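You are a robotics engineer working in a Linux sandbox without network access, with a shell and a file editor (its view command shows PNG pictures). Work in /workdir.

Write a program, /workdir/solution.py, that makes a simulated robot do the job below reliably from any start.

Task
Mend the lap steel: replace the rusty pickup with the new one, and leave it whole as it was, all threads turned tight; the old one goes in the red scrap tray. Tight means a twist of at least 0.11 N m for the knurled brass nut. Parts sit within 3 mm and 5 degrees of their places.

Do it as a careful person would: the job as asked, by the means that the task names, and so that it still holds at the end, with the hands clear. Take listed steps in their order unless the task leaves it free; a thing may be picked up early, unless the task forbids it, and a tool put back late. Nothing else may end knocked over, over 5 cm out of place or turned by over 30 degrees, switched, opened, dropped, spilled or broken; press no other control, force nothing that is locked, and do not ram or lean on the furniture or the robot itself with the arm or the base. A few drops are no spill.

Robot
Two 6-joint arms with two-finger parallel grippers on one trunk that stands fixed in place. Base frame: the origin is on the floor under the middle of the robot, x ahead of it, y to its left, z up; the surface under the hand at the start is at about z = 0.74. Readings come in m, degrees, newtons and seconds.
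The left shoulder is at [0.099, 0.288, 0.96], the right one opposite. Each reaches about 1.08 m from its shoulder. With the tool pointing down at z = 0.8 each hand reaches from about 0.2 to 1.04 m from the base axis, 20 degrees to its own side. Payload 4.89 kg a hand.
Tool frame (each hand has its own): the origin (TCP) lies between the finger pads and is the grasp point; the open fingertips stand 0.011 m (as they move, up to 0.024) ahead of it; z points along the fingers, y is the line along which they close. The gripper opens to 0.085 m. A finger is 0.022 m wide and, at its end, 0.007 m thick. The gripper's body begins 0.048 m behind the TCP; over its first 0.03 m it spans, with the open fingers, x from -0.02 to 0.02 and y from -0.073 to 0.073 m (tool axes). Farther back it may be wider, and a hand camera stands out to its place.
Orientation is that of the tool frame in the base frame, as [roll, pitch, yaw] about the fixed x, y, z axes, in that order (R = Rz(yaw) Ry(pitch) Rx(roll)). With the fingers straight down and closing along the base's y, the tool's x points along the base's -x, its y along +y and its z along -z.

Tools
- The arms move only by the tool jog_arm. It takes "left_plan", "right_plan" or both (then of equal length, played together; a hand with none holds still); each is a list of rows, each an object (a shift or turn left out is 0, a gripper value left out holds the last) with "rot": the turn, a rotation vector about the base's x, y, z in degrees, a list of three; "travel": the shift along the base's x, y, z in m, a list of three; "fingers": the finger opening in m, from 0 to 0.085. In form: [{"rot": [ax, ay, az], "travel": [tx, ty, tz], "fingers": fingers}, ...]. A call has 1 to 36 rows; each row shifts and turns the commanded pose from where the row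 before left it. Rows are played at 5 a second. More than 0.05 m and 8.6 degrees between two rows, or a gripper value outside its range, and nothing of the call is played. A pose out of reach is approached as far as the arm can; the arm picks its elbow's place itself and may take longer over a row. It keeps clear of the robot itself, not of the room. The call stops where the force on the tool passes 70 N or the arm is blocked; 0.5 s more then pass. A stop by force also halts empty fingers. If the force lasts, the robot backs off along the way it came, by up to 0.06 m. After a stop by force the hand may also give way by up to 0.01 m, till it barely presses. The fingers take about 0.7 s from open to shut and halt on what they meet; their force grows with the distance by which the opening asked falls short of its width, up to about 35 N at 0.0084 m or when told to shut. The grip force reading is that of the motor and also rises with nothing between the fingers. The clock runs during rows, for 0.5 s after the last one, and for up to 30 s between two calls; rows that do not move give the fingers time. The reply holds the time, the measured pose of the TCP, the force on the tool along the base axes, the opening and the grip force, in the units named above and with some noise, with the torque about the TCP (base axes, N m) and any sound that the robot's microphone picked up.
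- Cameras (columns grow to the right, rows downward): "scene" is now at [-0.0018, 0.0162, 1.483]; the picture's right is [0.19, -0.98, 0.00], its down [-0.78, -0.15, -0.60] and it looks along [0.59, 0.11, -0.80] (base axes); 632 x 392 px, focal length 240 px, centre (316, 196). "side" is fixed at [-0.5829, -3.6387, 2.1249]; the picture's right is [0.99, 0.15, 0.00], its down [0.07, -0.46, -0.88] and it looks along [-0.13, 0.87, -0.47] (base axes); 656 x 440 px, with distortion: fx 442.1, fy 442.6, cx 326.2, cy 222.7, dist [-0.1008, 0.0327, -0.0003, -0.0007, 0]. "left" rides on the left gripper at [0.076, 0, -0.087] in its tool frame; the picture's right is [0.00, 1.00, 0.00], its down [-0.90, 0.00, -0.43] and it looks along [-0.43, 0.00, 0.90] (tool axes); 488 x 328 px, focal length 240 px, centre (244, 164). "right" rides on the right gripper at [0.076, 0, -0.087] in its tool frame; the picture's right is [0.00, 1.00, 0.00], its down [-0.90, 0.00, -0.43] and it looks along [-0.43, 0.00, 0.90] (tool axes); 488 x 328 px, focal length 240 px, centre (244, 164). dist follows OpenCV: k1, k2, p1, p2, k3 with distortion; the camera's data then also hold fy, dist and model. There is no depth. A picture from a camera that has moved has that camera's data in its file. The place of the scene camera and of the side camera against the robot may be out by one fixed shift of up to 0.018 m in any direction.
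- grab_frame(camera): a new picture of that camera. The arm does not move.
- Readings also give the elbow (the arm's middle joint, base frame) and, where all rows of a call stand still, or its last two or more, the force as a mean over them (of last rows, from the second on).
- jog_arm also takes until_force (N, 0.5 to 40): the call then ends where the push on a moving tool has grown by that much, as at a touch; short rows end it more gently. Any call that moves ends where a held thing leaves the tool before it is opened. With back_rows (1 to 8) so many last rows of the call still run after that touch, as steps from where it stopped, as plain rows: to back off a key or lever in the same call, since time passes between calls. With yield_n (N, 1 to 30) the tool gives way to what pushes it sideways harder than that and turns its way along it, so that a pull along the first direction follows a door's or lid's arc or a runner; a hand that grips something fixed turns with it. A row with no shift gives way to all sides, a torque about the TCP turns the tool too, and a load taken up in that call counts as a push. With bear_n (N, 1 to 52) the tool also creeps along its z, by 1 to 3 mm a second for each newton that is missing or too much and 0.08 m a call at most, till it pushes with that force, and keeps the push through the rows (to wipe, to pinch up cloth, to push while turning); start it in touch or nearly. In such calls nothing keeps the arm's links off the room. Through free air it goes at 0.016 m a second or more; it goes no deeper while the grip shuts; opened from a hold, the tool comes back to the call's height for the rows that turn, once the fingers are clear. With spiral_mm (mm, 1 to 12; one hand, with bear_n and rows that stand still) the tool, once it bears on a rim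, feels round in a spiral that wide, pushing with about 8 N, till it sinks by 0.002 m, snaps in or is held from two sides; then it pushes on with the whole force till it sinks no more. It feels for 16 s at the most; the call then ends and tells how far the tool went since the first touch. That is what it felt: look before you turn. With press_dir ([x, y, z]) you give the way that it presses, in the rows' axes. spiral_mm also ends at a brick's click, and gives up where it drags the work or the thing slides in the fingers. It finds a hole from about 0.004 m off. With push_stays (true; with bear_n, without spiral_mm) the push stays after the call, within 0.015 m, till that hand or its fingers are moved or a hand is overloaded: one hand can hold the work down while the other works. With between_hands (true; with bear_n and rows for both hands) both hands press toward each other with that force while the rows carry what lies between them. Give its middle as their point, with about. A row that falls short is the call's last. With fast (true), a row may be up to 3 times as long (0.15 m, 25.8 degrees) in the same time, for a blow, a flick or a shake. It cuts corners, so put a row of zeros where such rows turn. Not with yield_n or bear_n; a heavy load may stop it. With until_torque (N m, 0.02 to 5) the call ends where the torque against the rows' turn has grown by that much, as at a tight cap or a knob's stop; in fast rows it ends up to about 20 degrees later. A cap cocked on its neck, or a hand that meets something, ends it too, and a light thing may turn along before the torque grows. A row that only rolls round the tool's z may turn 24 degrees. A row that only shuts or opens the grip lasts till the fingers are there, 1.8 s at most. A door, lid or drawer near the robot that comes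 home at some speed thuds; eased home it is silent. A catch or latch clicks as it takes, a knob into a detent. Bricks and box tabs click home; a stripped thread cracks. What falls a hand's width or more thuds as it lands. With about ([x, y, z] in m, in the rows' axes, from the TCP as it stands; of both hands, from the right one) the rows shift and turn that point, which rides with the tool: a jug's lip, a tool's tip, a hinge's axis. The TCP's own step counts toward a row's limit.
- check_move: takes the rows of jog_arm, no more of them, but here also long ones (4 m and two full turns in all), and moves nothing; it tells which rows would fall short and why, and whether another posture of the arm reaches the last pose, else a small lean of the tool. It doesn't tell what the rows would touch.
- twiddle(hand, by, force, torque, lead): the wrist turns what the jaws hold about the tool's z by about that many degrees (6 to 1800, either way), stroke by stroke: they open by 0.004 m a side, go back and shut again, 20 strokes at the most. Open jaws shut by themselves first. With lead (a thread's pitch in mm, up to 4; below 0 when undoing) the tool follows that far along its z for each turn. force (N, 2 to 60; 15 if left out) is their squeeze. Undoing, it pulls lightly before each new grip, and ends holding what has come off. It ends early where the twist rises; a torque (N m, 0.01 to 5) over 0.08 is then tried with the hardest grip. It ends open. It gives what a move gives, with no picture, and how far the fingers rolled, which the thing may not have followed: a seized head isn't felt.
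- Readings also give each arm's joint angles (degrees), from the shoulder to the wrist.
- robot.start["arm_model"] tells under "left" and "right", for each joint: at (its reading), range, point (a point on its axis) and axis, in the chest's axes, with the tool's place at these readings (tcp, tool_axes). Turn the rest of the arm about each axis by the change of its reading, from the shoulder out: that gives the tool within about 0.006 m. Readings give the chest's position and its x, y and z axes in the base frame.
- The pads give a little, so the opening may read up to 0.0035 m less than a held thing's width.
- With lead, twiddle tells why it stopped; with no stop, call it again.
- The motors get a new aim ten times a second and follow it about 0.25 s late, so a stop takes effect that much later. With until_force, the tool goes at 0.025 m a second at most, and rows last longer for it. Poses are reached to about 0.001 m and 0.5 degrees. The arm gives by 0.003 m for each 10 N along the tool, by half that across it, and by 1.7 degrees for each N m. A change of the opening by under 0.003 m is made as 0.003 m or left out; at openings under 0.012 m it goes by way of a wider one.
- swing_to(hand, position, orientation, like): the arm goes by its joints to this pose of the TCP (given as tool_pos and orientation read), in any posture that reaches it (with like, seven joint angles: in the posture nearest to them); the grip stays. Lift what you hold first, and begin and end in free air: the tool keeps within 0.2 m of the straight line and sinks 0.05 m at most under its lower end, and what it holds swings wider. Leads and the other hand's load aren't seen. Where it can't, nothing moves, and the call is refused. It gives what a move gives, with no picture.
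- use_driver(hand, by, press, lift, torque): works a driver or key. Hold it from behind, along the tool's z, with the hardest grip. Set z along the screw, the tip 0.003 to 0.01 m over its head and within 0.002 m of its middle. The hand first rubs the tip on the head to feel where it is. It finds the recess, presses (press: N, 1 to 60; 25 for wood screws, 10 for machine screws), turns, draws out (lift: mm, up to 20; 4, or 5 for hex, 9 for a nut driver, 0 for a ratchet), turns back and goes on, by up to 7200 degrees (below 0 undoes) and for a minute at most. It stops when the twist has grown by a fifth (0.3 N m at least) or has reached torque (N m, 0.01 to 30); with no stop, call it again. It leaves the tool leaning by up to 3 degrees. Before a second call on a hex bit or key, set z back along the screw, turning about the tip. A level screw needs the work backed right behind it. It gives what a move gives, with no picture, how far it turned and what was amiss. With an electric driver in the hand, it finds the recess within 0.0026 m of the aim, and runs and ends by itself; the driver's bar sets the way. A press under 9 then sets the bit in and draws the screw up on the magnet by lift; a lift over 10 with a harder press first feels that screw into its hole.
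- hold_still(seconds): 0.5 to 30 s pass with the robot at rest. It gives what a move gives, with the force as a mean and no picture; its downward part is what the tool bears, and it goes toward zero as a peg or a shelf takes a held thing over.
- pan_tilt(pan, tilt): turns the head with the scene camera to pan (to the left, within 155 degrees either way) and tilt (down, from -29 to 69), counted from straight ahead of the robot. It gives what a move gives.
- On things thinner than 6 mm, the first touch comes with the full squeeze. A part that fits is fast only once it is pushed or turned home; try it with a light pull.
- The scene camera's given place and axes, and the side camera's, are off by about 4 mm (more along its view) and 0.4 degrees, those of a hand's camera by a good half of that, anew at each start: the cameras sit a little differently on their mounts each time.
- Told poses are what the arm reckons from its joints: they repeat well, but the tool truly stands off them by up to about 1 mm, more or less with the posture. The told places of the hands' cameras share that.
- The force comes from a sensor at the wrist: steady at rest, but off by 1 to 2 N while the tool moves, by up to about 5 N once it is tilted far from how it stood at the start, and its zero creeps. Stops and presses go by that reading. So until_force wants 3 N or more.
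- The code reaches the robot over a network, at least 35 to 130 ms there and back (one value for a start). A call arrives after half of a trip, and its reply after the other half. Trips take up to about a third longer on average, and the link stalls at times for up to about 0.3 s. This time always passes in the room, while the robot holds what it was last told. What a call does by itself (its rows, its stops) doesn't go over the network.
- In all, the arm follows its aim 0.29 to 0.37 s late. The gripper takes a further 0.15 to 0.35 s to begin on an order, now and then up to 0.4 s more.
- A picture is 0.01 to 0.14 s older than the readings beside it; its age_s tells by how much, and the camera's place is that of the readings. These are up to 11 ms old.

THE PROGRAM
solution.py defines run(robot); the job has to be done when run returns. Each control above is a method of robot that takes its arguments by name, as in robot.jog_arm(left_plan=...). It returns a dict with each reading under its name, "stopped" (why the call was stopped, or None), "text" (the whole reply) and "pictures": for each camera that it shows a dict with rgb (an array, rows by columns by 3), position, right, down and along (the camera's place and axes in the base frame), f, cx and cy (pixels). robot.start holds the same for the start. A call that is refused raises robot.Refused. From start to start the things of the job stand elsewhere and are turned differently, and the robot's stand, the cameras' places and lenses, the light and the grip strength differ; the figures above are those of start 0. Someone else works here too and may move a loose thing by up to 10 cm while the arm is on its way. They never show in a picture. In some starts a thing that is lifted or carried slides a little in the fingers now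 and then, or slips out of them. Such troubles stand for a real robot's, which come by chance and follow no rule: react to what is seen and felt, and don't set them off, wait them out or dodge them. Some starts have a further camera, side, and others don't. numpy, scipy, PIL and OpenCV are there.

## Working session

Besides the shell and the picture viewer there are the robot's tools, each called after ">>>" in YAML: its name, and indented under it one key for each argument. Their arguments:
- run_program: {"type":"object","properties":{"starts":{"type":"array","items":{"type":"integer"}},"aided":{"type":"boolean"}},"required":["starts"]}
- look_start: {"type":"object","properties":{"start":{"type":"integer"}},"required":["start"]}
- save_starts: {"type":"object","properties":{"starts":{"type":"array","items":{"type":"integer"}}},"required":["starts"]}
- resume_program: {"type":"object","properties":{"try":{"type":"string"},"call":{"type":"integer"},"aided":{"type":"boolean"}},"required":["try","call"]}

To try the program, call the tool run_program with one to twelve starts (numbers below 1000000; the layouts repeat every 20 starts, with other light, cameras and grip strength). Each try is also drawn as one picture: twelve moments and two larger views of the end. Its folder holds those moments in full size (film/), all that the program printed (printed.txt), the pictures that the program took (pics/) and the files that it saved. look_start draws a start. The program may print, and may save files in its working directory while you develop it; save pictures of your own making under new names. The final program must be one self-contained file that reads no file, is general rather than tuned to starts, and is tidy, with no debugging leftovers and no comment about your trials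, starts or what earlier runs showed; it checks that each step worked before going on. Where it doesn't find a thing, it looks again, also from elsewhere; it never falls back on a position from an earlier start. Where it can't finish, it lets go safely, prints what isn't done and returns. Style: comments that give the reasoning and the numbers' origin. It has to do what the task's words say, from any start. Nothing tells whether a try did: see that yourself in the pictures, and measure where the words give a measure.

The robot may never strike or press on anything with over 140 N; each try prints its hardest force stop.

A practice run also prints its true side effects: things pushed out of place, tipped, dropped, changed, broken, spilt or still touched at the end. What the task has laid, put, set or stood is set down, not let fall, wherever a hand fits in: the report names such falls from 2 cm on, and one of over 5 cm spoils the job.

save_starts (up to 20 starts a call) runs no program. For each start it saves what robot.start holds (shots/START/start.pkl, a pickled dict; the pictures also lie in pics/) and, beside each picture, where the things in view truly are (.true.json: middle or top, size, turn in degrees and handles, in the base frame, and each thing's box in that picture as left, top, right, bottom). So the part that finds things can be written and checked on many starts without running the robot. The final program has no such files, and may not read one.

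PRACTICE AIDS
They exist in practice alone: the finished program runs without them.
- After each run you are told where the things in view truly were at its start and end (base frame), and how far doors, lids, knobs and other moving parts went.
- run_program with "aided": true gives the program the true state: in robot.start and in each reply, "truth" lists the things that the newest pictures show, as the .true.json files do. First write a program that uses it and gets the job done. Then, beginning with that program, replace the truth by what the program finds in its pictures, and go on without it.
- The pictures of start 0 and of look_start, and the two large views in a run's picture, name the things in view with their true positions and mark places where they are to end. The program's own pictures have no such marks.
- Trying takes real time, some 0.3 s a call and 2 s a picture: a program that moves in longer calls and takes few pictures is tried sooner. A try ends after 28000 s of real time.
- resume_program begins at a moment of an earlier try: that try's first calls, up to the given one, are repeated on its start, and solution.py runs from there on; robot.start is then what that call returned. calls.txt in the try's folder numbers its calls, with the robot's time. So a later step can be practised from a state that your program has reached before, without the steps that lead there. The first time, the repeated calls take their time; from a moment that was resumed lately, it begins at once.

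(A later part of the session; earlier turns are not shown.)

```bash
cd /workdir && python3 -c "
import pickle,json,glob
for i in range(20):
    s=pickle.load(open(f'shots/{i}/start.pkl','rb'))
    th={}
    for f in glob.glob(f'shots/{i}/pics/*.true.json'):
        d=json.load(open(f))
        for t in (d if isinstance(d,list) else d.get('things')):
            th[t['name']]=t
    print('---',i,s['left_tool_pos'],s['right_tool_pos'],s['head pan, tilt'] if 'head pan, tilt' in s else '',list(s['pictures']), s['pictures']['left']['f'], s['pictures']['scene']['f'], s['pictures']['scene']['position'])
    for n,t in sorted(th.items()): print('   ',n,{k:v for k,v in t.items() if k not in ('name','box')})
"
```

```text
--- 0 [0.5865, 0.4364, 0.9903] [0.5522, -0.0951, 1.0619] [10.9, 52.9] ['scene', 'right', 'left', 'side'] 240.1 239.8 [-0.0018  0.0162  1.483 ]
    hand rest {'centre': [0.575, 0.05, 0.796], 'size': [0.022, 0.14, 0.01], 'yaw': -90.0, 'tilt': 0, 'foot_top_z': [0.791, 0.801]}
    knurled brass nut {'centre': [0.517, 0.05, 0.806], 'size': [0.02, 0.019, 0.011], 'yaw': -90.0, 'tilt': 0, 'foot_top_z': [0.8, 0.811]}
    lap steel guitar {'centre': [0.575, -0.161, 0.774], 'size': [0.662, 0.158, 0.068], 'yaw': -90.0, 'tilt': 0, 'foot_top_z': [0.74, 0.807]}
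    leaflet {'centre': [0.805, -0.073, 0.873], 'size': [0.42, 0.193, 0.265], 'yaw': -82.0, 'tilt': 0, 'foot_top_z': [0.74, 1.005]}
    new pickup {'centre': [0.399, 0.273, 0.751], 'size': [0.034, 0.07, 0.022], 'yaw': 42.0, 'tilt': 0, 'foot_top_z': [0.74, 0.762]}
    red scrap tray {'centre': [0.655, 0.275, 0.754], 'size': [0.15, 0.11, 0.028], 'yaw': -90.0, 'tilt': 0, 'foot_top_z': [0.74, 0.768]}
    rusty pickup {'centre': [0.575, 0.05, 0.777], 'size': [0.034, 0.07, 0.022], 'yaw': -90.0, 'tilt': 0, 'foot_top_z': [0.766, 0.788]}
    scrap {'top': [0.655, 0.275, 0.744], 'size': [0.144, 0.104], 'yaw': -90.0}
--- 1 [0.5963, 0.2897, 0.9902] [0.5382, -0.1555, 1.0691] [3.9, 56.5] ['scene', 'right', 'left', 'side'] 240.1 261.5 [-0.005   0.0056  1.4777]
    hand rest {'centre': [0.575, 0.05, 0.796], 'size': [0.022, 0.14, 0.01], 'yaw': -90.0, 'tilt': 0, 'foot_top_z': [0.791, 0.801]}
    knurled brass nut {'centre': [0.517, 0.05, 0.806], 'size': [0.02, 0.019, 0.011], 'yaw': -90.0, 'tilt': 0, 'foot_top_z': [0.8, 0.811]}
    lap steel guitar {'centre': [0.575, -0.161, 0.774], 'size': [0.662, 0.158, 0.068], 'yaw': -90.0, 'tilt': 0, 'foot_top_z': [0.74, 0.807]}
    leaflet {'centre': [0.819, -0.086, 0.873], 'size': [0.42, 0.193, 0.265], 'yaw': -105.0, 'tilt': 0, 'foot_top_z': [0.74, 1.005]}
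    new pickup {'centre': [0.359, -0.031, 0.751], 'size': [0.034, 0.07, 0.022], 'yaw': 55.0, 'tilt': 0, 'foot_top_z': [0.74, 0.762]}
    red scrap tray {'centre': [0.655, 0.275, 0.754], 'size': [0.15, 0.11, 0.028], 'yaw': -90.0, 'tilt': 0, 'foot_top_z': [0.74, 0.768]}
    rusty pickup {'centre': [0.575, 0.05, 0.777], 'size': [0.034, 0.07, 0.022], 'yaw': -90.0, 'tilt': 0, 'foot_top_z': [0.766, 0.788]}
    scrap {'top': [0.655, 0.275, 0.744], 'size': [0.144, 0.104], 'yaw': -90.0}
--- 2 [0.5256, 0.3261, 1.0057] [0.5342, -0.1698, 1.0316] [7.7, 50.9] ['scene', 'right', 'left', 'side'] 240.1 274.1 [0.0015 0.0119 1.4859]
    hand rest {'centre': [0.625, 0.05, 0.796], 'size': [0.022, 0.14, 0.01], 'yaw': -90.0, 'tilt': 0, 'foot_top_z': [0.791, 0.801]}
    knurled brass nut {'centre': [0.567, 0.05, 0.806], 'size': [0.02, 0.019, 0.011], 'yaw': -90.0, 'tilt': 0, 'foot_top_z': [0.8, 0.811]}
    lap steel guitar {'centre': [0.625, -0.161, 0.774], 'size': [0.662, 0.158, 0.068], 'yaw': -90.0, 'tilt': 0, 'foot_top_z': [0.74, 0.807]}
    leaflet {'centre': [0.886, -0.051, 0.873], 'size': [0.42, 0.193, 0.265], 'yaw': -84.0, 'tilt': 0, 'foot_top_z': [0.74, 1.005]}
    new pickup {'centre': [0.463, 0.233, 0.751], 'size': [0.034, 0.07, 0.022], 'yaw': -166.0, 'tilt': 0, 'foot_top_z': [0.74, 0.762]}
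    red scrap tray {'centre': [0.705, 0.275, 0.754], 'size': [0.15, 0.11, 0.028], 'yaw': -90.0, 'tilt': 0, 'foot_top_z': [0.74, 0.768]}
    rusty pickup {'centre': [0.625, 0.05, 0.777], 'size': [0.034, 0.07, 0.022], 'yaw': -90.0, 'tilt': 0, 'foot_top_z': [0.766, 0.788]}
    scrap {'top': [0.705, 0.275, 0.744], 'size': [0.144, 0.104], 'yaw': -90.0}
--- 3 [0.5965, 0.3606, 1.0258] [0.5381, -0.1578, 1.0754] [9.6, 47.6] ['scene', 'right', 'left', 'side'] 240.1 273.5 [0.0048 0.0153 1.4912]
    hand rest {'centre': [0.675, 0.05, 0.796], 'size': [0.022, 0.14, 0.01], 'yaw': -90.0, 'tilt': 0, 'foot_top_z': [0.791, 0.801]}
    knurled brass nut {'centre': [0.617, 0.05, 0.806], 'size': [0.02, 0.019, 0.011], 'yaw': -90.0, 'tilt': 0, 'foot_top_z': [0.8, 0.811]}
    lap steel guitar {'centre': [0.675, -0.161, 0.774], 'size': [0.662, 0.158, 0.068], 'yaw': -90.0, 'tilt': 0, 'foot_top_z': [0.74, 0.807]}
    new pickup {'centre': [0.524, 0.294, 0.751], 'size': [0.034, 0.07, 0.022], 'yaw': -155.0, 'tilt': 0, 'foot_top_z': [0.74, 0.762]}
    red scrap tray {'centre': [0.755, 0.275, 0.754], 'size': [0.15, 0.11, 0.028], 'yaw': -90.0, 'tilt': 0, 'foot_top_z': [0.74, 0.768]}
    rusty pickup {'centre': [0.675, 0.05, 0.777], 'size': [0.034, 0.07, 0.022], 'yaw': -90.0, 'tilt': 0, 'foot_top_z': [0.766, 0.788]}
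    scrap {'top': [0.755, 0.275, 0.744], 'size': [0.144, 0.104], 'yaw': -90.0}
--- 4 [0.5695, 0.3795, 1.0154] [0.587, -0.1307, 1.0251] [8.7, 48.6] ['scene', 'right', 'left', 'side'] 240.1 292.0 [0.0039 0.0138 1.4896]
    hand rest {'centre': [0.675, 0.1, 0.796], 'size': [0.022, 0.14, 0.01], 'yaw': -90.0, 'tilt': 0, 'foot_top_z': [0.791, 0.801]}
    knurled brass nut {'centre': [0.617, 0.1, 0.806], 'size': [0.02, 0.019, 0.011], 'yaw': -90.0, 'tilt': 0, 'foot_top_z': [0.8, 0.811]}
    lap steel guitar {'centre': [0.675, -0.111, 0.774], 'size': [0.662, 0.158, 0.068], 'yaw': -90.0, 'tilt': 0, 'foot_top_z': [0.74, 0.807]}
    leaflet {'centre': [0.963, -0.072, 0.873], 'size': [0.42, 0.193, 0.265], 'yaw': -93.0, 'tilt': 0, 'foot_top_z': [0.74, 1.005]}
    new pickup {'centre': [0.511, 0.177, 0.751], 'size': [0.034, 0.07, 0.022], 'yaw': -16.0, 'tilt': 0, 'foot_top_z': [0.74, 0.762]}
    red scrap tray {'centre': [0.755, 0.325, 0.754], 'size': [0.15, 0.11, 0.028], 'yaw': -90.0, 'tilt': 0, 'foot_top_z': [0.74, 0.768]}
    rusty pickup {'centre': [0.675, 0.1, 0.777], 'size': [0.034, 0.07, 0.022], 'yaw': -90.0, 'tilt': 0, 'foot_top_z': [0.766, 0.788]}
    scrap {'top': [0.755, 0.325, 0.744], 'size': [0.144, 0.104], 'yaw': -90.0}
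--- 5 [0.6281, 0.4071, 1.0548] [0.5923, -0.1331, 1.0009] [3.4, 55.8] ['scene', 'right', 'left', 'side'] 240.1 271.2 [-0.004   0.0049  1.4788]
    hand rest {'centre': [0.575, 0.05, 0.796], 'size': [0.022, 0.14, 0.01], 'yaw': -90.0, 'tilt': 0, 'foot_top_z': [0.791, 0.801]}
    knurled brass nut {'centre': [0.517, 0.05, 0.806], 'size': [0.02, 0.019, 0.011], 'yaw': -90.0, 'tilt': 0, 'foot_top_z': [0.8, 0.811]}
    lap steel guitar {'centre': [0.575, -0.161, 0.774], 'size': [0.662, 0.158, 0.068], 'yaw': -90.0, 'tilt': 0, 'foot_top_z': [0.74, 0.807]}
    leaflet {'centre': [0.833, -0.12, 0.873], 'size': [0.42, 0.193, 0.265], 'yaw': -98.0, 'tilt': 0, 'foot_top_z': [0.74, 1.005]}
    new pickup {'centre': [0.356, -0.004, 0.751], 'size': [0.034, 0.07, 0.022], 'yaw': -167.0, 'tilt': 0, 'foot_top_z': [0.74, 0.762]}
    red scrap tray {'centre': [0.655, 0.275, 0.754], 'size': [0.15, 0.11, 0.028], 'yaw': -90.0, 'tilt': 0, 'foot_top_z': [0.74, 0.768]}
    rusty pickup {'centre': [0.575, 0.05, 0.777], 'size': [0.034, 0.07, 0.022], 'yaw': -90.0, 'tilt': 0, 'foot_top_z': [0.766, 0.788]}
    scrap {'top': [0.655, 0.275, 0.744], 'size': [0.144, 0.104], 'yaw': -90.0}
--- 6 [0.6939, 0.4142, 0.9975] [0.556, -0.212, 1.0883] [27.8, 42.6] ['scene', 'right', 'left', 'side'] 240.1 251.6 [0.     0.0454 1.4994]
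    hand rest {'centre': [0.675, 0.05, 0.796], 'size': [0.022, 0.14, 0.01], 'yaw': -90.0, 'tilt': 0, 'foot_top_z': [0.791, 0.801]}
    knurled brass nut {'centre': [0.617, 0.05, 0.806], 'size': [0.02, 0.019, 0.011], 'yaw': -90.0, 'tilt': 0, 'foot_top_z': [0.8, 0.811]}
    lap steel guitar {'centre': [0.675, -0.161, 0.774], 'size': [0.662, 0.158, 0.068], 'yaw': -90.0, 'tilt': 0, 'foot_top_z': [0.74, 0.807]}
    leaflet {'centre': [0.96, 0.104, 0.873], 'size': [0.42, 0.193, 0.265], 'yaw': -90.0, 'tilt': 0, 'foot_top_z': [0.74, 1.005]}
    new pickup {'centre': [0.524, -0.013, 0.751], 'size': [0.034, 0.07, 0.022], 'yaw': 27.0, 'tilt': 0, 'foot_top_z': [0.74, 0.762]}
    red scrap tray {'centre': [0.643, 0.328, 0.754], 'size': [0.15, 0.11, 0.028], 'yaw': -48.0, 'tilt': 0, 'foot_top_z': [0.74, 0.768]}
    rusty pickup {'centre': [0.675, 0.05, 0.777], 'size': [0.034, 0.07, 0.022], 'yaw': -90.0, 'tilt': 0, 'foot_top_z': [0.766, 0.788]}
    scrap {'top': [0.643, 0.328, 0.744], 'size': [0.144, 0.104], 'yaw': -48.0}
--- 7 [0.5946, 0.3795, 1.0053] [0.6559, -0.2345, 1.0828] [7.2, 51.0] ['scene', 'right', 'left', 'side'] 240.1 243.4 [0.0015 0.011  1.4858]
    hand rest {'centre': [0.675, 0.05, 0.796], 'size': [0.022, 0.14, 0.01], 'yaw': -90.0, 'tilt': 0, 'foot_top_z': [0.791, 0.801]}
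    knurled brass nut {'centre': [0.617, 0.05, 0.806], 'size': [0.02, 0.019, 0.011], 'yaw': -90.0, 'tilt': 0, 'foot_top_z': [0.8, 0.811]}
    lap steel guitar {'centre': [0.675, -0.161, 0.774], 'size': [0.662, 0.158, 0.068], 'yaw': -90.0, 'tilt': 0, 'foot_top_z': [0.74, 0.807]}
    leaflet {'centre': [0.898, -0.128, 0.873], 'size': [0.42, 0.193, 0.265], 'yaw': -90.0, 'tilt': 0, 'foot_top_z': [0.74, 1.005]}
    new pickup {'centre': [0.449, 0.067, 0.751], 'size': [0.034, 0.07, 0.022], 'yaw': 89.0, 'tilt': 0, 'foot_top_z': [0.74, 0.762]}
    red scrap tray {'centre': [0.755, 0.275, 0.754], 'size': [0.15, 0.11, 0.028], 'yaw': -90.0, 'tilt': 0, 'foot_top_z': [0.74, 0.768]}
    rusty pickup {'centre': [0.675, 0.05, 0.777], 'size': [0.034, 0.07, 0.022], 'yaw': -90.0, 'tilt': 0, 'foot_top_z': [0.766, 0.788]}
    scrap {'top': [0.755, 0.275, 0.744], 'size': [0.144, 0.104], 'yaw': -90.0}
--- 8 [0.4825, 0.346, 1.0831] [0.5295, -0.1848, 1.0351] [7.7, 52.9] ['scene', 'right', 'left', 'side'] 240.1 286.8 [-1.0000e-03  1.1400e-02  1.4829e+00]
    hand rest {'centre': [0.575, 0.05, 0.796], 'size': [0.022, 0.14, 0.01], 'yaw': -90.0, 'tilt': 0, 'foot_top_z': [0.791, 0.801]}
    knurled brass nut {'centre': [0.517, 0.05, 0.806], 'size': [0.02, 0.019, 0.011], 'yaw': -90.0, 'tilt': 0, 'foot_top_z': [0.8, 0.811]}
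    lap steel guitar {'centre': [0.575, -0.161, 0.774], 'size': [0.662, 0.158, 0.068], 'yaw': -90.0, 'tilt': 0, 'foot_top_z': [0.74, 0.807]}
    leaflet {'centre': [0.856, 0.008, 0.873], 'size': [0.42, 0.193, 0.265], 'yaw': -88.0, 'tilt': 0, 'foot_top_z': [0.74, 1.005]}
    new pickup {'centre': [0.423, 0.121, 0.751], 'size': [0.034, 0.07, 0.022], 'yaw': -110.0, 'tilt': 0, 'foot_top_z': [0.74, 0.762]}
    red scrap tray {'centre': [0.655, 0.275, 0.754], 'size': [0.15, 0.11, 0.028], 'yaw': -90.0, 'tilt': 0, 'foot_top_z': [0.74, 0.768]}
    rusty pickup {'centre': [0.575, 0.05, 0.777], 'size': [0.034, 0.07, 0.022], 'yaw': -90.0, 'tilt': 0, 'foot_top_z': [0.766, 0.788]}
    scrap {'top': [0.655, 0.275, 0.744], 'size': [0.144, 0.104], 'yaw': -90.0}
--- 9 [0.4539, 0.3287, 1.0769] [0.5465, -0.125, 1.0038] [7.8, 51.2] ['scene', 'right', 'left', 'side'] 240.1 314.9 [1.1000e-03 1.2000e-02 1.4855e+00]
    hand rest {'centre': [0.625, 0.05, 0.796], 'size': [0.022, 0.14, 0.01], 'yaw': -90.0, 'tilt': 0, 'foot_top_z': [0.791, 0.801]}
    knurled brass nut {'centre': [0.567, 0.05, 0.806], 'size': [0.02, 0.019, 0.011], 'yaw': -90.0, 'tilt': 0, 'foot_top_z': [0.8, 0.811]}
    lap steel guitar {'centre': [0.625, -0.161, 0.774], 'size': [0.662, 0.158, 0.068], 'yaw': -90.0, 'tilt': 0, 'foot_top_z': [0.74, 0.807]}
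    leaflet {'centre': [0.882, 0.083, 0.873], 'size': [0.42, 0.193, 0.265], 'yaw': -92.0, 'tilt': 0, 'foot_top_z': [0.74, 1.005]}
    new pickup {'centre': [0.469, 0.293, 0.751], 'size': [0.034, 0.07, 0.022], 'yaw': -74.0, 'tilt': 0, 'foot_top_z': [0.74, 0.762]}
    red scrap tray {'centre': [0.705, 0.275, 0.754], 'size': [0.15, 0.11, 0.028], 'yaw': -90.0, 'tilt': 0, 'foot_top_z': [0.74, 0.768]}
    rusty pickup {'centre': [0.625, 0.05, 0.777], 'size': [0.034, 0.07, 0.022], 'yaw': -90.0, 'tilt': 0, 'foot_top_z': [0.766, 0.788]}
    scrap {'top': [0.705, 0.275, 0.744], 'size': [0.144, 0.104], 'yaw': -90.0}
--- 10 [0.488, 0.3634, 1.0238] [0.5785, -0.1531, 1.0373] [17.8, 51.3] ['scene', 'right', 'left', 'side'] 240.1 268.2 [-0.0023  0.0269  1.4855]
    hand rest {'centre': [0.575, 0.05, 0.796], 'size': [0.022, 0.14, 0.01], 'yaw': -90.0, 'tilt': 0, 'foot_top_z': [0.791, 0.801]}
    knurled brass nut {'centre': [0.517, 0.05, 0.806], 'size': [0.02, 0.019, 0.011], 'yaw': -90.0, 'tilt': 0, 'foot_top_z': [0.8, 0.811]}
    lap steel guitar {'centre': [0.575, -0.161, 0.774], 'size': [0.662, 0.158, 0.068], 'yaw': -90.0, 'tilt': 0, 'foot_top_z': [0.74, 0.807]}
    leaflet {'centre': [0.851, -0.062, 0.873], 'size': [0.42, 0.193, 0.265], 'yaw': -93.0, 'tilt': 0, 'foot_top_z': [0.74, 1.005]}
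    new pickup {'centre': [0.458, 0.172, 0.751], 'size': [0.034, 0.07, 0.022], 'yaw': -174.0, 'tilt': 0, 'foot_top_z': [0.74, 0.762]}
    red scrap tray {'centre': [0.591, 0.297, 0.754], 'size': [0.15, 0.11, 0.028], 'yaw': 131.0, 'tilt': 0, 'foot_top_z': [0.74, 0.768]}
    rusty pickup {'centre': [0.575, 0.05, 0.777], 'size': [0.034, 0.07, 0.022], 'yaw': -90.0, 'tilt': 0, 'foot_top_z': [0.766, 0.788]}
    scrap {'top': [0.591, 0.297, 0.744], 'size': [0.144, 0.104], 'yaw': 131.0}
--- 11 [0.7058, 0.3814, 0.9989] [0.5949, -0.1308, 1.0493] [7.1, 51.6] ['scene', 'right', 'left', 'side'] 240.1 325.5 [7.0000e-04 1.0700e-02 1.4849e+00]
    hand rest {'centre': [0.575, 0.05, 0.796], 'size': [0.022, 0.14, 0.01], 'yaw': -90.0, 'tilt': 0, 'foot_top_z': [0.791, 0.801]}
    knurled brass nut {'centre': [0.517, 0.05, 0.806], 'size': [0.02, 0.019, 0.011], 'yaw': -90.0, 'tilt': 0, 'foot_top_z': [0.8, 0.811]}
    lap steel guitar {'centre': [0.575, -0.161, 0.774], 'size': [0.662, 0.158, 0.068], 'yaw': -90.0, 'tilt': 0, 'foot_top_z': [0.74, 0.807]}
    leaflet {'centre': [0.859, 0.035, 0.873], 'size': [0.42, 0.193, 0.265], 'yaw': -88.0, 'tilt': 0, 'foot_top_z': [0.74, 1.005]}
    new pickup {'centre': [0.509, 0.262, 0.751], 'size': [0.034, 0.07, 0.022], 'yaw': 118.0, 'tilt': 0, 'foot_top_z': [0.74, 0.762]}
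    red scrap tray {'centre': [0.655, 0.275, 0.754], 'size': [0.15, 0.11, 0.028], 'yaw': -90.0, 'tilt': 0, 'foot_top_z': [0.74, 0.768]}
    rusty pickup {'centre': [0.575, 0.05, 0.777], 'size': [0.034, 0.07, 0.022], 'yaw': -90.0, 'tilt': 0, 'foot_top_z': [0.766, 0.788]}
    scrap {'top': [0.655, 0.275, 0.744], 'size': [0.144, 0.104], 'yaw': -90.0}
--- 12 [0.549, 0.3927, 1.042] [0.546, -0.1263, 1.0719] [4.9, 54.9] ['scene', 'right', 'left', 'side'] 240.1 253.6 [-0.0031  0.0071  1.4799]
    hand rest {'centre': [0.575, 0.05, 0.796], 'size': [0.022, 0.14, 0.01], 'yaw': -90.0, 'tilt': 0, 'foot_top_z': [0.791, 0.801]}
    knurled brass nut {'centre': [0.517, 0.05, 0.806], 'size': [0.02, 0.019, 0.011], 'yaw': -90.0, 'tilt': 0, 'foot_top_z': [0.8, 0.811]}
    lap steel guitar {'centre': [0.575, -0.161, 0.774], 'size': [0.662, 0.158, 0.068], 'yaw': -90.0, 'tilt': 0, 'foot_top_z': [0.74, 0.807]}
    leaflet {'centre': [0.858, -0.121, 0.873], 'size': [0.42, 0.193, 0.265], 'yaw': -89.0, 'tilt': 0, 'foot_top_z': [0.74, 1.005]}
    new pickup {'centre': [0.43, 0.158, 0.751], 'size': [0.034, 0.07, 0.022], 'yaw': -63.0, 'tilt': 0, 'foot_top_z': [0.74, 0.762]}
    red scrap tray {'centre': [0.655, 0.275, 0.754], 'size': [0.15, 0.11, 0.028], 'yaw': -90.0, 'tilt': 0, 'foot_top_z': [0.74, 0.768]}
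    rusty pickup {'centre': [0.575, 0.05, 0.777], 'size': [0.034, 0.07, 0.022], 'yaw': -90.0, 'tilt': 0, 'foot_top_z': [0.766, 0.788]}
    scrap {'top': [0.655, 0.275, 0.744], 'size': [0.144, 0.104], 'yaw': -90.0}
--- 13 [0.5418, 0.5723, 1.0709] [0.5556, -0.0758, 1.0723] [8.9, 56.4] ['scene', 'right', 'left', 'side'] 240.1 244.6 [-0.0057  0.0125  1.4779]
    hand rest {'centre': [0.575, 0.15, 0.796], 'size': [0.022, 0.14, 0.01], 'yaw': -90.0, 'tilt': 0, 'foot_top_z': [0.791, 0.801]}
    knurled brass nut {'centre': [0.517, 0.15, 0.806], 'size': [0.02, 0.019, 0.011], 'yaw': -90.0, 'tilt': 0, 'foot_top_z': [0.8, 0.811]}
    lap steel guitar {'centre': [0.575, -0.061, 0.774], 'size': [0.662, 0.158, 0.068], 'yaw': -90.0, 'tilt': 0, 'foot_top_z': [0.74, 0.807]}
    leaflet {'centre': [0.848, 0.152, 0.873], 'size': [0.42, 0.193, 0.265], 'yaw': -91.0, 'tilt': 0, 'foot_top_z': [0.74, 1.005]}
    new pickup {'centre': [0.376, 0.308, 0.751], 'size': [0.034, 0.07, 0.022], 'yaw': 139.0, 'tilt': 0, 'foot_top_z': [0.74, 0.762]}
    red scrap tray {'centre': [0.655, 0.375, 0.754], 'size': [0.15, 0.11, 0.028], 'yaw': -90.0, 'tilt': 0, 'foot_top_z': [0.74, 0.768]}
    rusty pickup {'centre': [0.575, 0.15, 0.777], 'size': [0.034, 0.07, 0.022], 'yaw': -90.0, 'tilt': 0, 'foot_top_z': [0.766, 0.788]}
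    scrap {'top': [0.655, 0.375, 0.744], 'size': [0.144, 0.104], 'yaw': -90.0}
--- 14 [0.6689, 0.4012, 1.0694] [0.539, -0.1536, 1.0952] [12.0, 49.9] ['scene', 'right', 'left', 'side'] 240.1 260.5 [0.0015 0.0186 1.4875]
    hand rest {'centre': [0.575, 0.05, 0.796], 'size': [0.022, 0.14, 0.01], 'yaw': -90.0, 'tilt': 0, 'foot_top_z': [0.791, 0.801]}
    knurled brass nut {'centre': [0.517, 0.05, 0.806], 'size': [0.02, 0.019, 0.011], 'yaw': -90.0, 'tilt': 0, 'foot_top_z': [0.8, 0.811]}
    lap steel guitar {'centre': [0.575, -0.161, 0.774], 'size': [0.662, 0.158, 0.068], 'yaw': -90.0, 'tilt': 0, 'foot_top_z': [0.74, 0.807]}
    leaflet {'centre': [0.867, 0.081, 0.873], 'size': [0.42, 0.193, 0.265], 'yaw': -92.0, 'tilt': 0, 'foot_top_z': [0.74, 1.005]}
    new pickup {'centre': [0.503, 0.232, 0.751], 'size': [0.034, 0.07, 0.022], 'yaw': -166.0, 'tilt': 0, 'foot_top_z': [0.74, 0.762]}
    red scrap tray {'centre': [0.655, 0.275, 0.754], 'size': [0.15, 0.11, 0.028], 'yaw': -90.0, 'tilt': 0, 'foot_top_z': [0.74, 0.768]}
    rusty pickup {'centre': [0.575, 0.05, 0.777], 'size': [0.034, 0.07, 0.022], 'yaw': -90.0, 'tilt': 0, 'foot_top_z': [0.766, 0.788]}
    scrap {'top': [0.655, 0.275, 0.744], 'size': [0.144, 0.104], 'yaw': -90.0}
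--- 15 [0.7053, 0.3721, 1.002] [0.554, -0.0856, 1.0715] [6.5, 54.0] ['scene', 'right', 'left', 'side'] 240.1 277.5 [-0.0021  0.0094  1.4813]
    hand rest {'centre': [0.575, 0.05, 0.796], 'size': [0.022, 0.14, 0.01], 'yaw': -90.0, 'tilt': 0, 'foot_top_z': [0.791, 0.801]}
    knurled brass nut {'centre': [0.517, 0.05, 0.806], 'size': [0.02, 0.019, 0.011], 'yaw': -90.0, 'tilt': 0, 'foot_top_z': [0.8, 0.811]}
    lap steel guitar {'centre': [0.575, -0.161, 0.774], 'size': [0.662, 0.158, 0.068], 'yaw': -90.0, 'tilt': 0, 'foot_top_z': [0.74, 0.807]}
    leaflet {'centre': [0.774, -0.082, 0.873], 'size': [0.42, 0.193, 0.265], 'yaw': -92.0, 'tilt': 0, 'foot_top_z': [0.74, 1.005]}
    new pickup {'centre': [0.392, 0.18, 0.751], 'size': [0.034, 0.07, 0.022], 'yaw': -94.0, 'tilt': 0, 'foot_top_z': [0.74, 0.762]}
    red scrap tray {'centre': [0.655, 0.275, 0.754], 'size': [0.15, 0.11, 0.028], 'yaw': -90.0, 'tilt': 0, 'foot_top_z': [0.74, 0.768]}
    rusty pickup {'centre': [0.575, 0.05, 0.777], 'size': [0.034, 0.07, 0.022], 'yaw': -90.0, 'tilt': 0, 'foot_top_z': [0.766, 0.788]}
    scrap {'top': [0.655, 0.275, 0.744], 'size': [0.144, 0.104], 'yaw': -90.0}
--- 16 [0.6693, 0.3606, 1.0236] [0.5555, -0.0755, 1.0231] [15.5, 51.4] ['scene', 'right', 'left', 'side'] 240.1 263.6 [-0.0015  0.0234  1.4852]
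    hand rest {'centre': [0.575, 0.05, 0.796], 'size': [0.022, 0.14, 0.01], 'yaw': -90.0, 'tilt': 0, 'foot_top_z': [0.791, 0.801]}
    knurled brass nut {'centre': [0.517, 0.05, 0.806], 'size': [0.02, 0.019, 0.011], 'yaw': -90.0, 'tilt': 0, 'foot_top_z': [0.8, 0.811]}
    lap steel guitar {'centre': [0.575, -0.161, 0.774], 'size': [0.662, 0.158, 0.068], 'yaw': -90.0, 'tilt': 0, 'foot_top_z': [0.74, 0.807]}
    leaflet {'centre': [0.819, -0.04, 0.873], 'size': [0.42, 0.193, 0.265], 'yaw': -93.0, 'tilt': 0, 'foot_top_z': [0.74, 1.005]}
    new pickup {'centre': [0.444, 0.244, 0.751], 'size': [0.034, 0.07, 0.022], 'yaw': 144.0, 'tilt': 0, 'foot_top_z': [0.74, 0.762]}
    red scrap tray {'centre': [0.655, 0.275, 0.754], 'size': [0.15, 0.11, 0.028], 'yaw': -90.0, 'tilt': 0, 'foot_top_z': [0.74, 0.768]}
    rusty pickup {'centre': [0.575, 0.05, 0.777], 'size': [0.034, 0.07, 0.022], 'yaw': -90.0, 'tilt': 0, 'foot_top_z': [0.766, 0.788]}
    scrap {'top': [0.655, 0.275, 0.744], 'size': [0.144, 0.104], 'yaw': -90.0}
--- 17 [0.5918, 0.3575, 0.99] [0.5464, -0.1229, 1.0613] [9.8, 50.7] ['scene', 'right', 'left', 'side'] 240.1 322.6 [1.3000e-03 1.5100e-02 1.4863e+00]
    hand rest {'centre': [0.575, 0.05, 0.796], 'size': [0.022, 0.14, 0.01], 'yaw': -90.0, 'tilt': 0, 'foot_top_z': [0.791, 0.801]}
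    knurled brass nut {'centre': [0.517, 0.05, 0.806], 'size': [0.02, 0.019, 0.011], 'yaw': -90.0, 'tilt': 0, 'foot_top_z': [0.8, 0.811]}
    lap steel guitar {'centre': [0.575, -0.161, 0.774], 'size': [0.662, 0.158, 0.068], 'yaw': -90.0, 'tilt': 0, 'foot_top_z': [0.74, 0.807]}
    leaflet {'centre': [0.823, -0.135, 0.873], 'size': [0.42, 0.193, 0.265], 'yaw': -90.0, 'tilt': 0, 'foot_top_z': [0.74, 1.005]}
    new pickup {'centre': [0.476, 0.273, 0.751], 'size': [0.034, 0.07, 0.022], 'yaw': -22.0, 'tilt': 0, 'foot_top_z': [0.74, 0.762]}
    red scrap tray {'centre': [0.655, 0.275, 0.754], 'size': [0.15, 0.11, 0.028], 'yaw': -90.0, 'tilt': 0, 'foot_top_z': [0.74, 0.768]}
    rusty pickup {'centre': [0.575, 0.05, 0.777], 'size': [0.034, 0.07, 0.022], 'yaw': -90.0, 'tilt': 0, 'foot_top_z': [0.766, 0.788]}
    scrap {'top': [0.655, 0.275, 0.744], 'size': [0.144, 0.104], 'yaw': -90.0}
--- 18 [0.5354, 0.346, 1.0619] [0.7049, -0.2428, 0.9997] [2.8, 49.8] ['scene', 'right', 'left', 'side'] 240.1 275.1 [0.0034 0.0044 1.4876]
    hand rest {'centre': [0.675, 0.05, 0.796], 'size': [0.022, 0.14, 0.01], 'yaw': -90.0, 'tilt': 0, 'foot_top_z': [0.791, 0.801]}
    knurled brass nut {'centre': [0.617, 0.05, 0.806], 'size': [0.02, 0.019, 0.011], 'yaw': -90.0, 'tilt': 0, 'foot_top_z': [0.8, 0.811]}
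    lap steel guitar {'centre': [0.675, -0.161, 0.774], 'size': [0.662, 0.158, 0.068], 'yaw': -90.0, 'tilt': 0, 'foot_top_z': [0.74, 0.807]}
    leaflet {'centre': [0.973, -0.125, 0.873], 'size': [0.42, 0.193, 0.265], 'yaw': -90.0, 'tilt': 0, 'foot_top_z': [0.74, 1.005]}
    new pickup {'centre': [0.547, 0.256, 0.751], 'size': [0.034, 0.07, 0.022], 'yaw': -62.0, 'tilt': 0, 'foot_top_z': [0.74, 0.762]}
    red scrap tray {'centre': [0.755, 0.275, 0.754], 'size': [0.15, 0.11, 0.028], 'yaw': -90.0, 'tilt': 0, 'foot_top_z': [0.74, 0.768]}
    rusty pickup {'centre': [0.675, 0.05, 0.777], 'size': [0.034, 0.07, 0.022], 'yaw': -90.0, 'tilt': 0, 'foot_top_z': [0.766, 0.788]}
    scrap {'top': [0.755, 0.275, 0.744], 'size': [0.144, 0.104], 'yaw': -90.0}
--- 19 [0.478, 0.293, 1.0934] [0.5544, -0.078, 1.0923] [8.6, 56.9] ['scene', 'right', 'left', 'side'] 240.1 270.3 [-0.0064  0.012   1.4771]
    hand rest {'centre': [0.575, 0.1, 0.796], 'size': [0.022, 0.14, 0.01], 'yaw': -90.0, 'tilt': 0, 'foot_top_z': [0.791, 0.801]}
    knurled brass nut {'centre': [0.517, 0.1, 0.806], 'size': [0.02, 0.019, 0.011], 'yaw': -90.0, 'tilt': 0, 'foot_top_z': [0.8, 0.811]}
    lap steel guitar {'centre': [0.575, -0.111, 0.774], 'size': [0.662, 0.158, 0.068], 'yaw': -90.0, 'tilt': 0, 'foot_top_z': [0.74, 0.807]}
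    leaflet {'centre': [0.867, 0.021, 0.873], 'size': [0.42, 0.193, 0.265], 'yaw': -93.0, 'tilt': 0, 'foot_top_z': [0.74, 1.005]}
    new pickup {'centre': [0.32, 0.037, 0.751], 'size': [0.034, 0.07, 0.022], 'yaw': 61.0, 'tilt': 0, 'foot_top_z': [0.74, 0.762]}
    red scrap tray {'centre': [0.655, 0.325, 0.754], 'size': [0.15, 0.11, 0.028], 'yaw': -90.0, 'tilt': 0, 'foot_top_z': [0.74, 0.768]}
    rusty pickup {'centre': [0.575, 0.1, 0.777], 'size': [0.034, 0.07, 0.022], 'yaw': -90.0, 'tilt': 0, 'foot_top_z': [0.766, 0.788]}
    scrap {'top': [0.655, 0.325, 0.744], 'size': [0.144, 0.104], 'yaw': -90.0}
```

```bash
cd /workdir && mkdir -p view && python3 -c "
import pickle,numpy as np,cv2
for cam in ('scene','right'):
  for b in range(2):
    ims=[]
    for i in range(b*10,b*10+10):
        s=pickle.load(open(f'shots/{i}/start.pkl','rb'))
        im=s['pictures'][cam]['rgb'][...,::-1].copy()
        cv2.putText(im,str(i),(5,25),0,0.9,(0,255,255),2)
        ims.append(im)
    ims+= [ims[0]*0]*2
    cv2.imwrite(f'view/{cam}{b}.png',np.vstack([np.hstack(ims[k:k+3]) for k in range(0,12,3)]))
"
```

```text
(no output)
```

View /workdir/view/scene0.png

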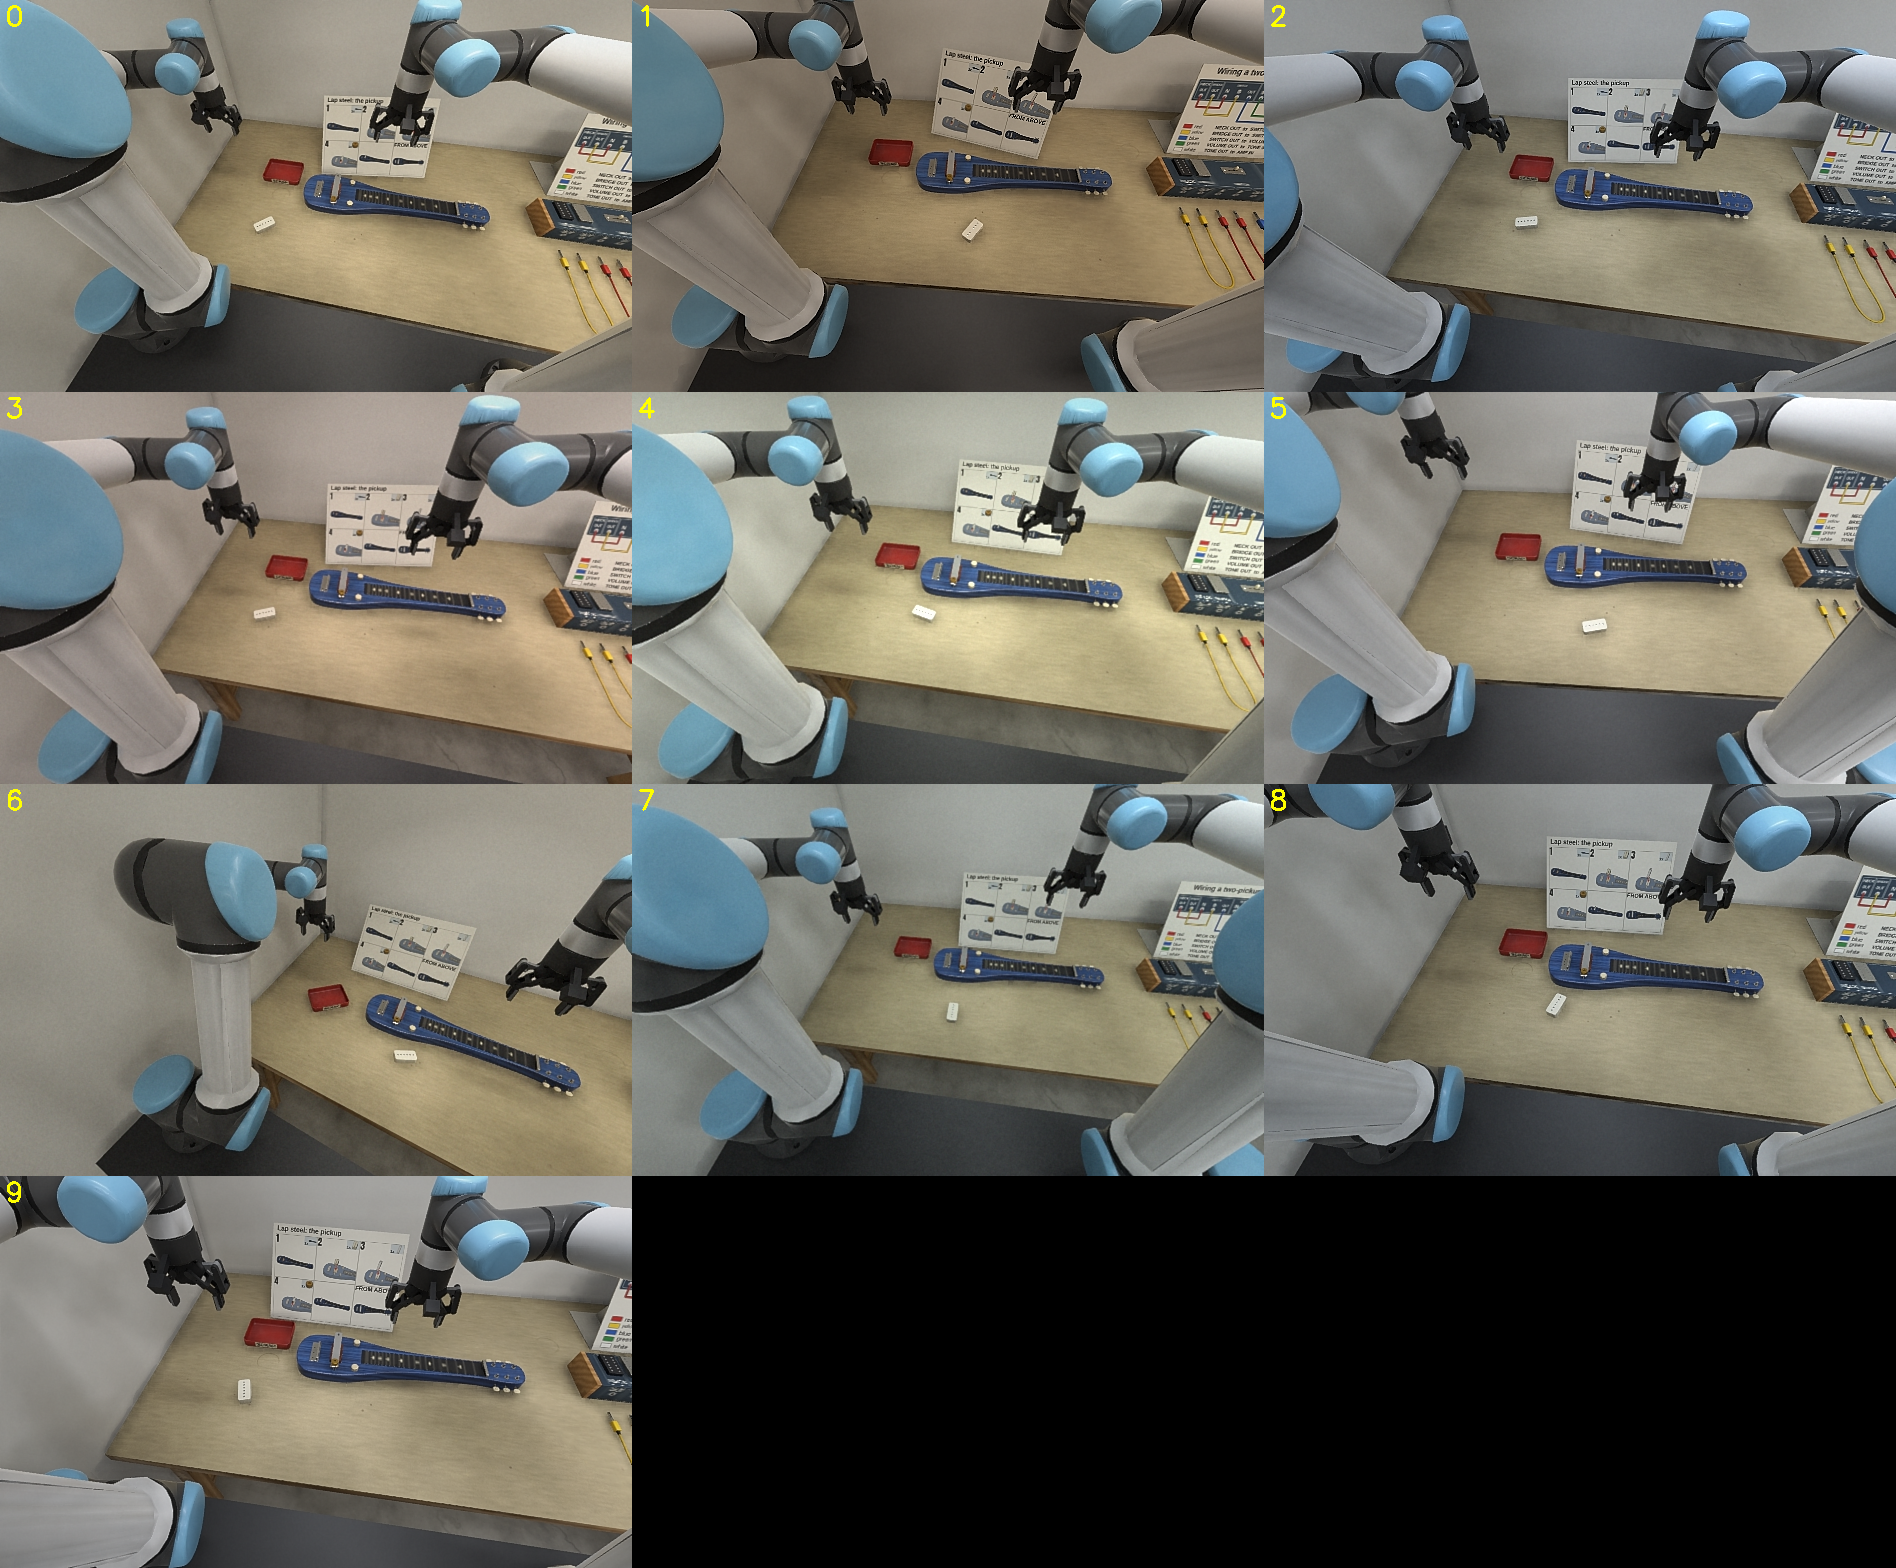

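View /workdir/view/right0.png

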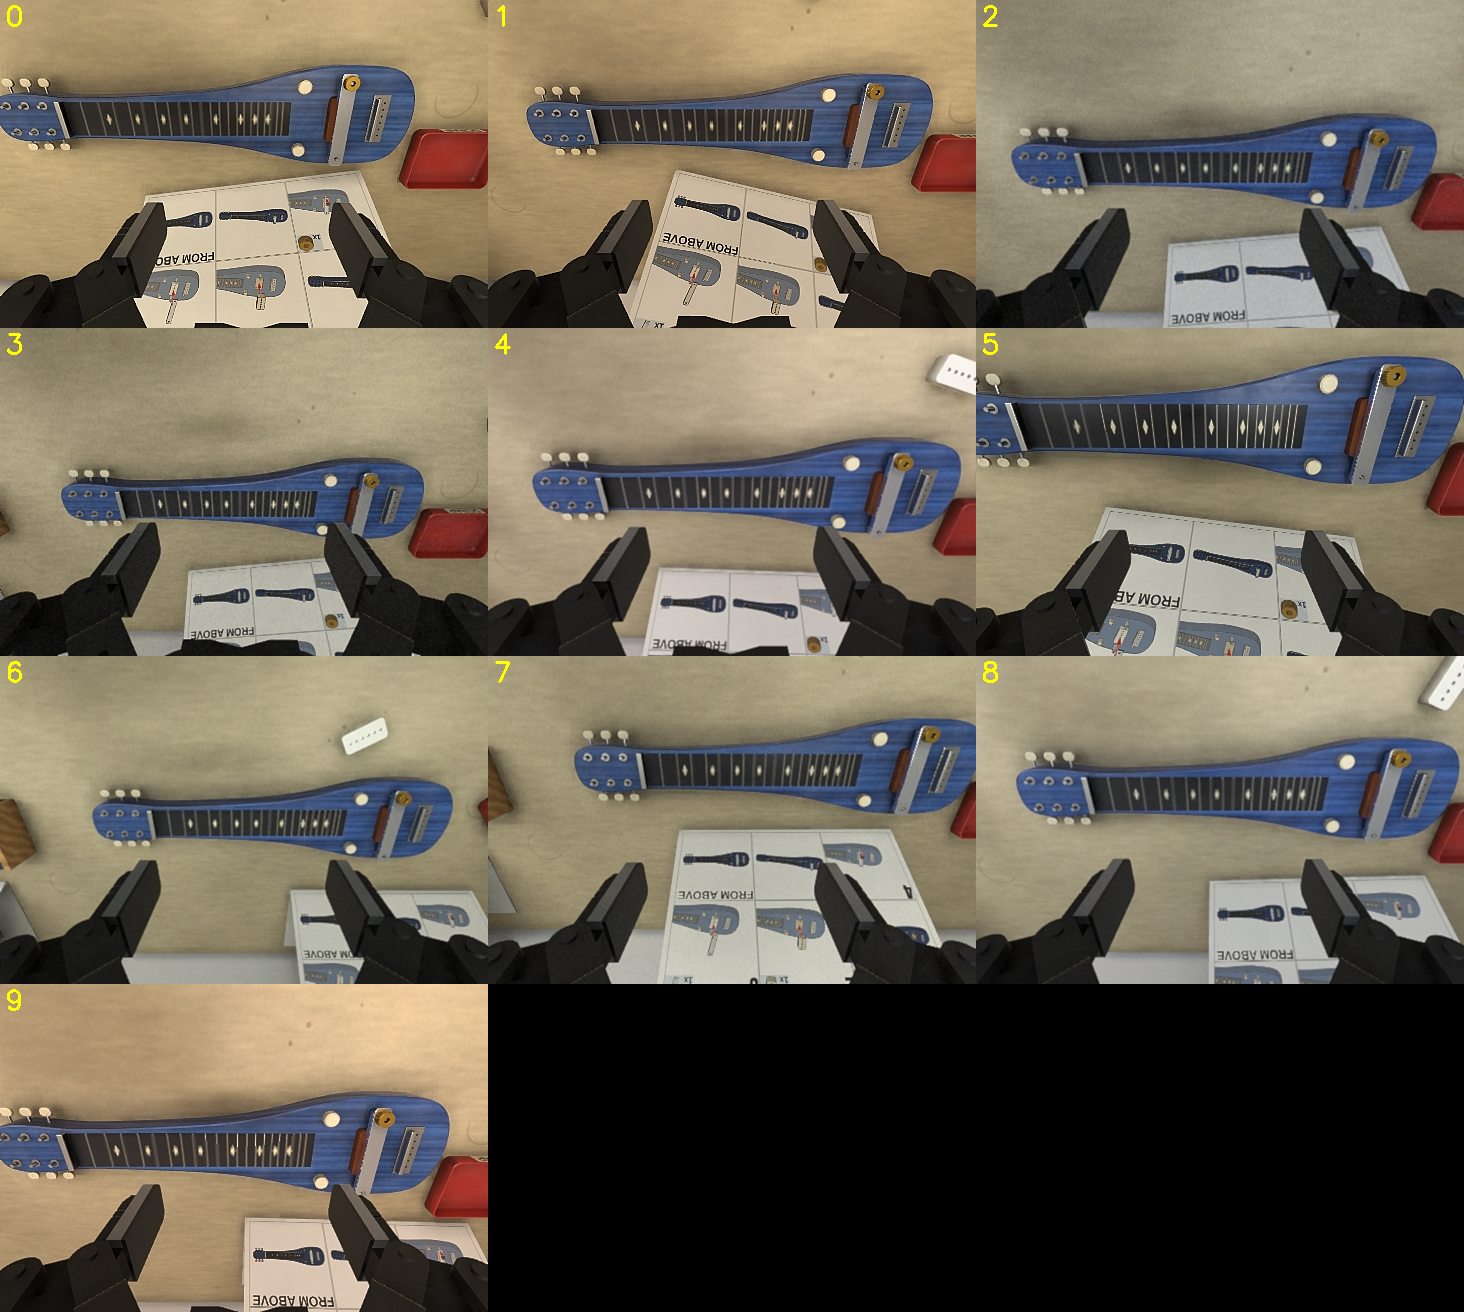

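```bash
cd /workdir && mkdir -p dev && cat > dev/base.py <<'EOF'
import numpy as np, cv2, pickle
from scipy.spatial.transform import Rotation as Rot

def down(yaw=0.0, pitch=0.0):
    return Rot.from_euler('z', yaw, degrees=True) * Rot.from_euler('y', pitch, degrees=True) * Rot.from_euler('xyz', [180, 0, 180], degrees=True)

class Arm:
    def __init__(s, robot, side):
        s.robot, s.side, s.r = robot, side, robot.start
    def g(s, k): return s.r[f'{s.side}_{k}']
    @property
    def pos(s): return np.array(s.g('tool_pos'))
    @property
    def rot(s): return Rot.from_euler('xyz', s.g('orientation'), degrees=True)
    def show(s, tag=''):
        r = s.r
        extra = [l for l in r['text'].split('\n') if not l.startswith(('left_', 'right_', 'chest', 'head', 'time'))]
        print(f"{tag} t={r['time']} p={s.g('tool_pos')} o={s.g('orientation')} F={s.g('ft_force')} T={s.g('wrist_torque')} w={s.g('width')} g={s.g('gripper_force')} stop={r['stopped']} pics={list(r.get('pictures') or [])} {extra}")
    def jog(s, rows, tag='jog', **kw):
        s.r = s.robot.jog_arm(**{f'{s.side}_plan': rows}, **kw)
        s.show(tag)
        return s.r
    def move(s, p=None, R=None, fingers=None, step=0.04, turn=8.0, still=0, **kw):
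        d = np.zeros(3) if p is None else np.asarray(p) - s.pos
        w = np.zeros(3) if R is None else (R * s.rot.inv()).as_rotvec(degrees=True)
        n = max(1, int(np.ceil(max(np.linalg.norm(d) / step, np.linalg.norm(w) / turn))))
        row = {'travel': (d / n).tolist(), 'rot': (w / n).tolist()}
        if fingers is not None: row['fingers'] = fingers
        rows = [row] * n + [{}] * still
        while rows:
            s.jog(rows[:36], 'move', **kw); rows = rows[36:]
            if s.r['stopped']: break
        return s.r
    def grip(s, w, n=1):
        return s.jog([{'fingers': w}] * n, 'grip')
    def pic(s, cam=None):
        cam = cam or s.side
        r = s.robot.grab_frame(camera=cam)
        return r['pictures'][cam]
    def call(s, name, **kw):
        s.r = getattr(s.robot, name)(**kw); s.show(name); return s.r
EOF
cat dev/base.py - > solution.py <<'EOF'
def run(robot):
    R = Arm(robot, 'right'); L = Arm(robot, 'left')
    print(robot.start.get('truth'))
    # leaflet
    R.move([0.60, -0.08, 1.08], down(0, -25))
    R.move([0.66, -0.02, 1.08], down(0, -25))
    R.move([0.68, -0.15, 1.08], down(0, -25))
    R.move([0.64, -0.02, 0.97], down(0, -25))
    R.move([0.65, -0.15, 0.97], down(0, -25))
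    R.move([0.575, 0.05, 0.90], down(0, 0))
    R.move([0.575, 0.05, 0.85], down(0, 0))
    R.move([0.53, 0.05, 0.84], down(0, 0))
    R.move([0.64, 0.05, 0.84], down(0, 0))
    R.move([0.575, 0.05, 0.87], down(90, 0))
    R.move([0.575, 0.05, 0.85], down(90, -35))
    R.move([0.63, 0.06, 0.84], down(90, -40))
    R.move([0.52, 0.06, 0.84], down(90, -40))
    print(R.r['text'])
    print(R.r.keys())
    r=robot.grab_frame(camera='scene'); print(r.keys(), r['text'])
EOF
```

```text
(no output)
```

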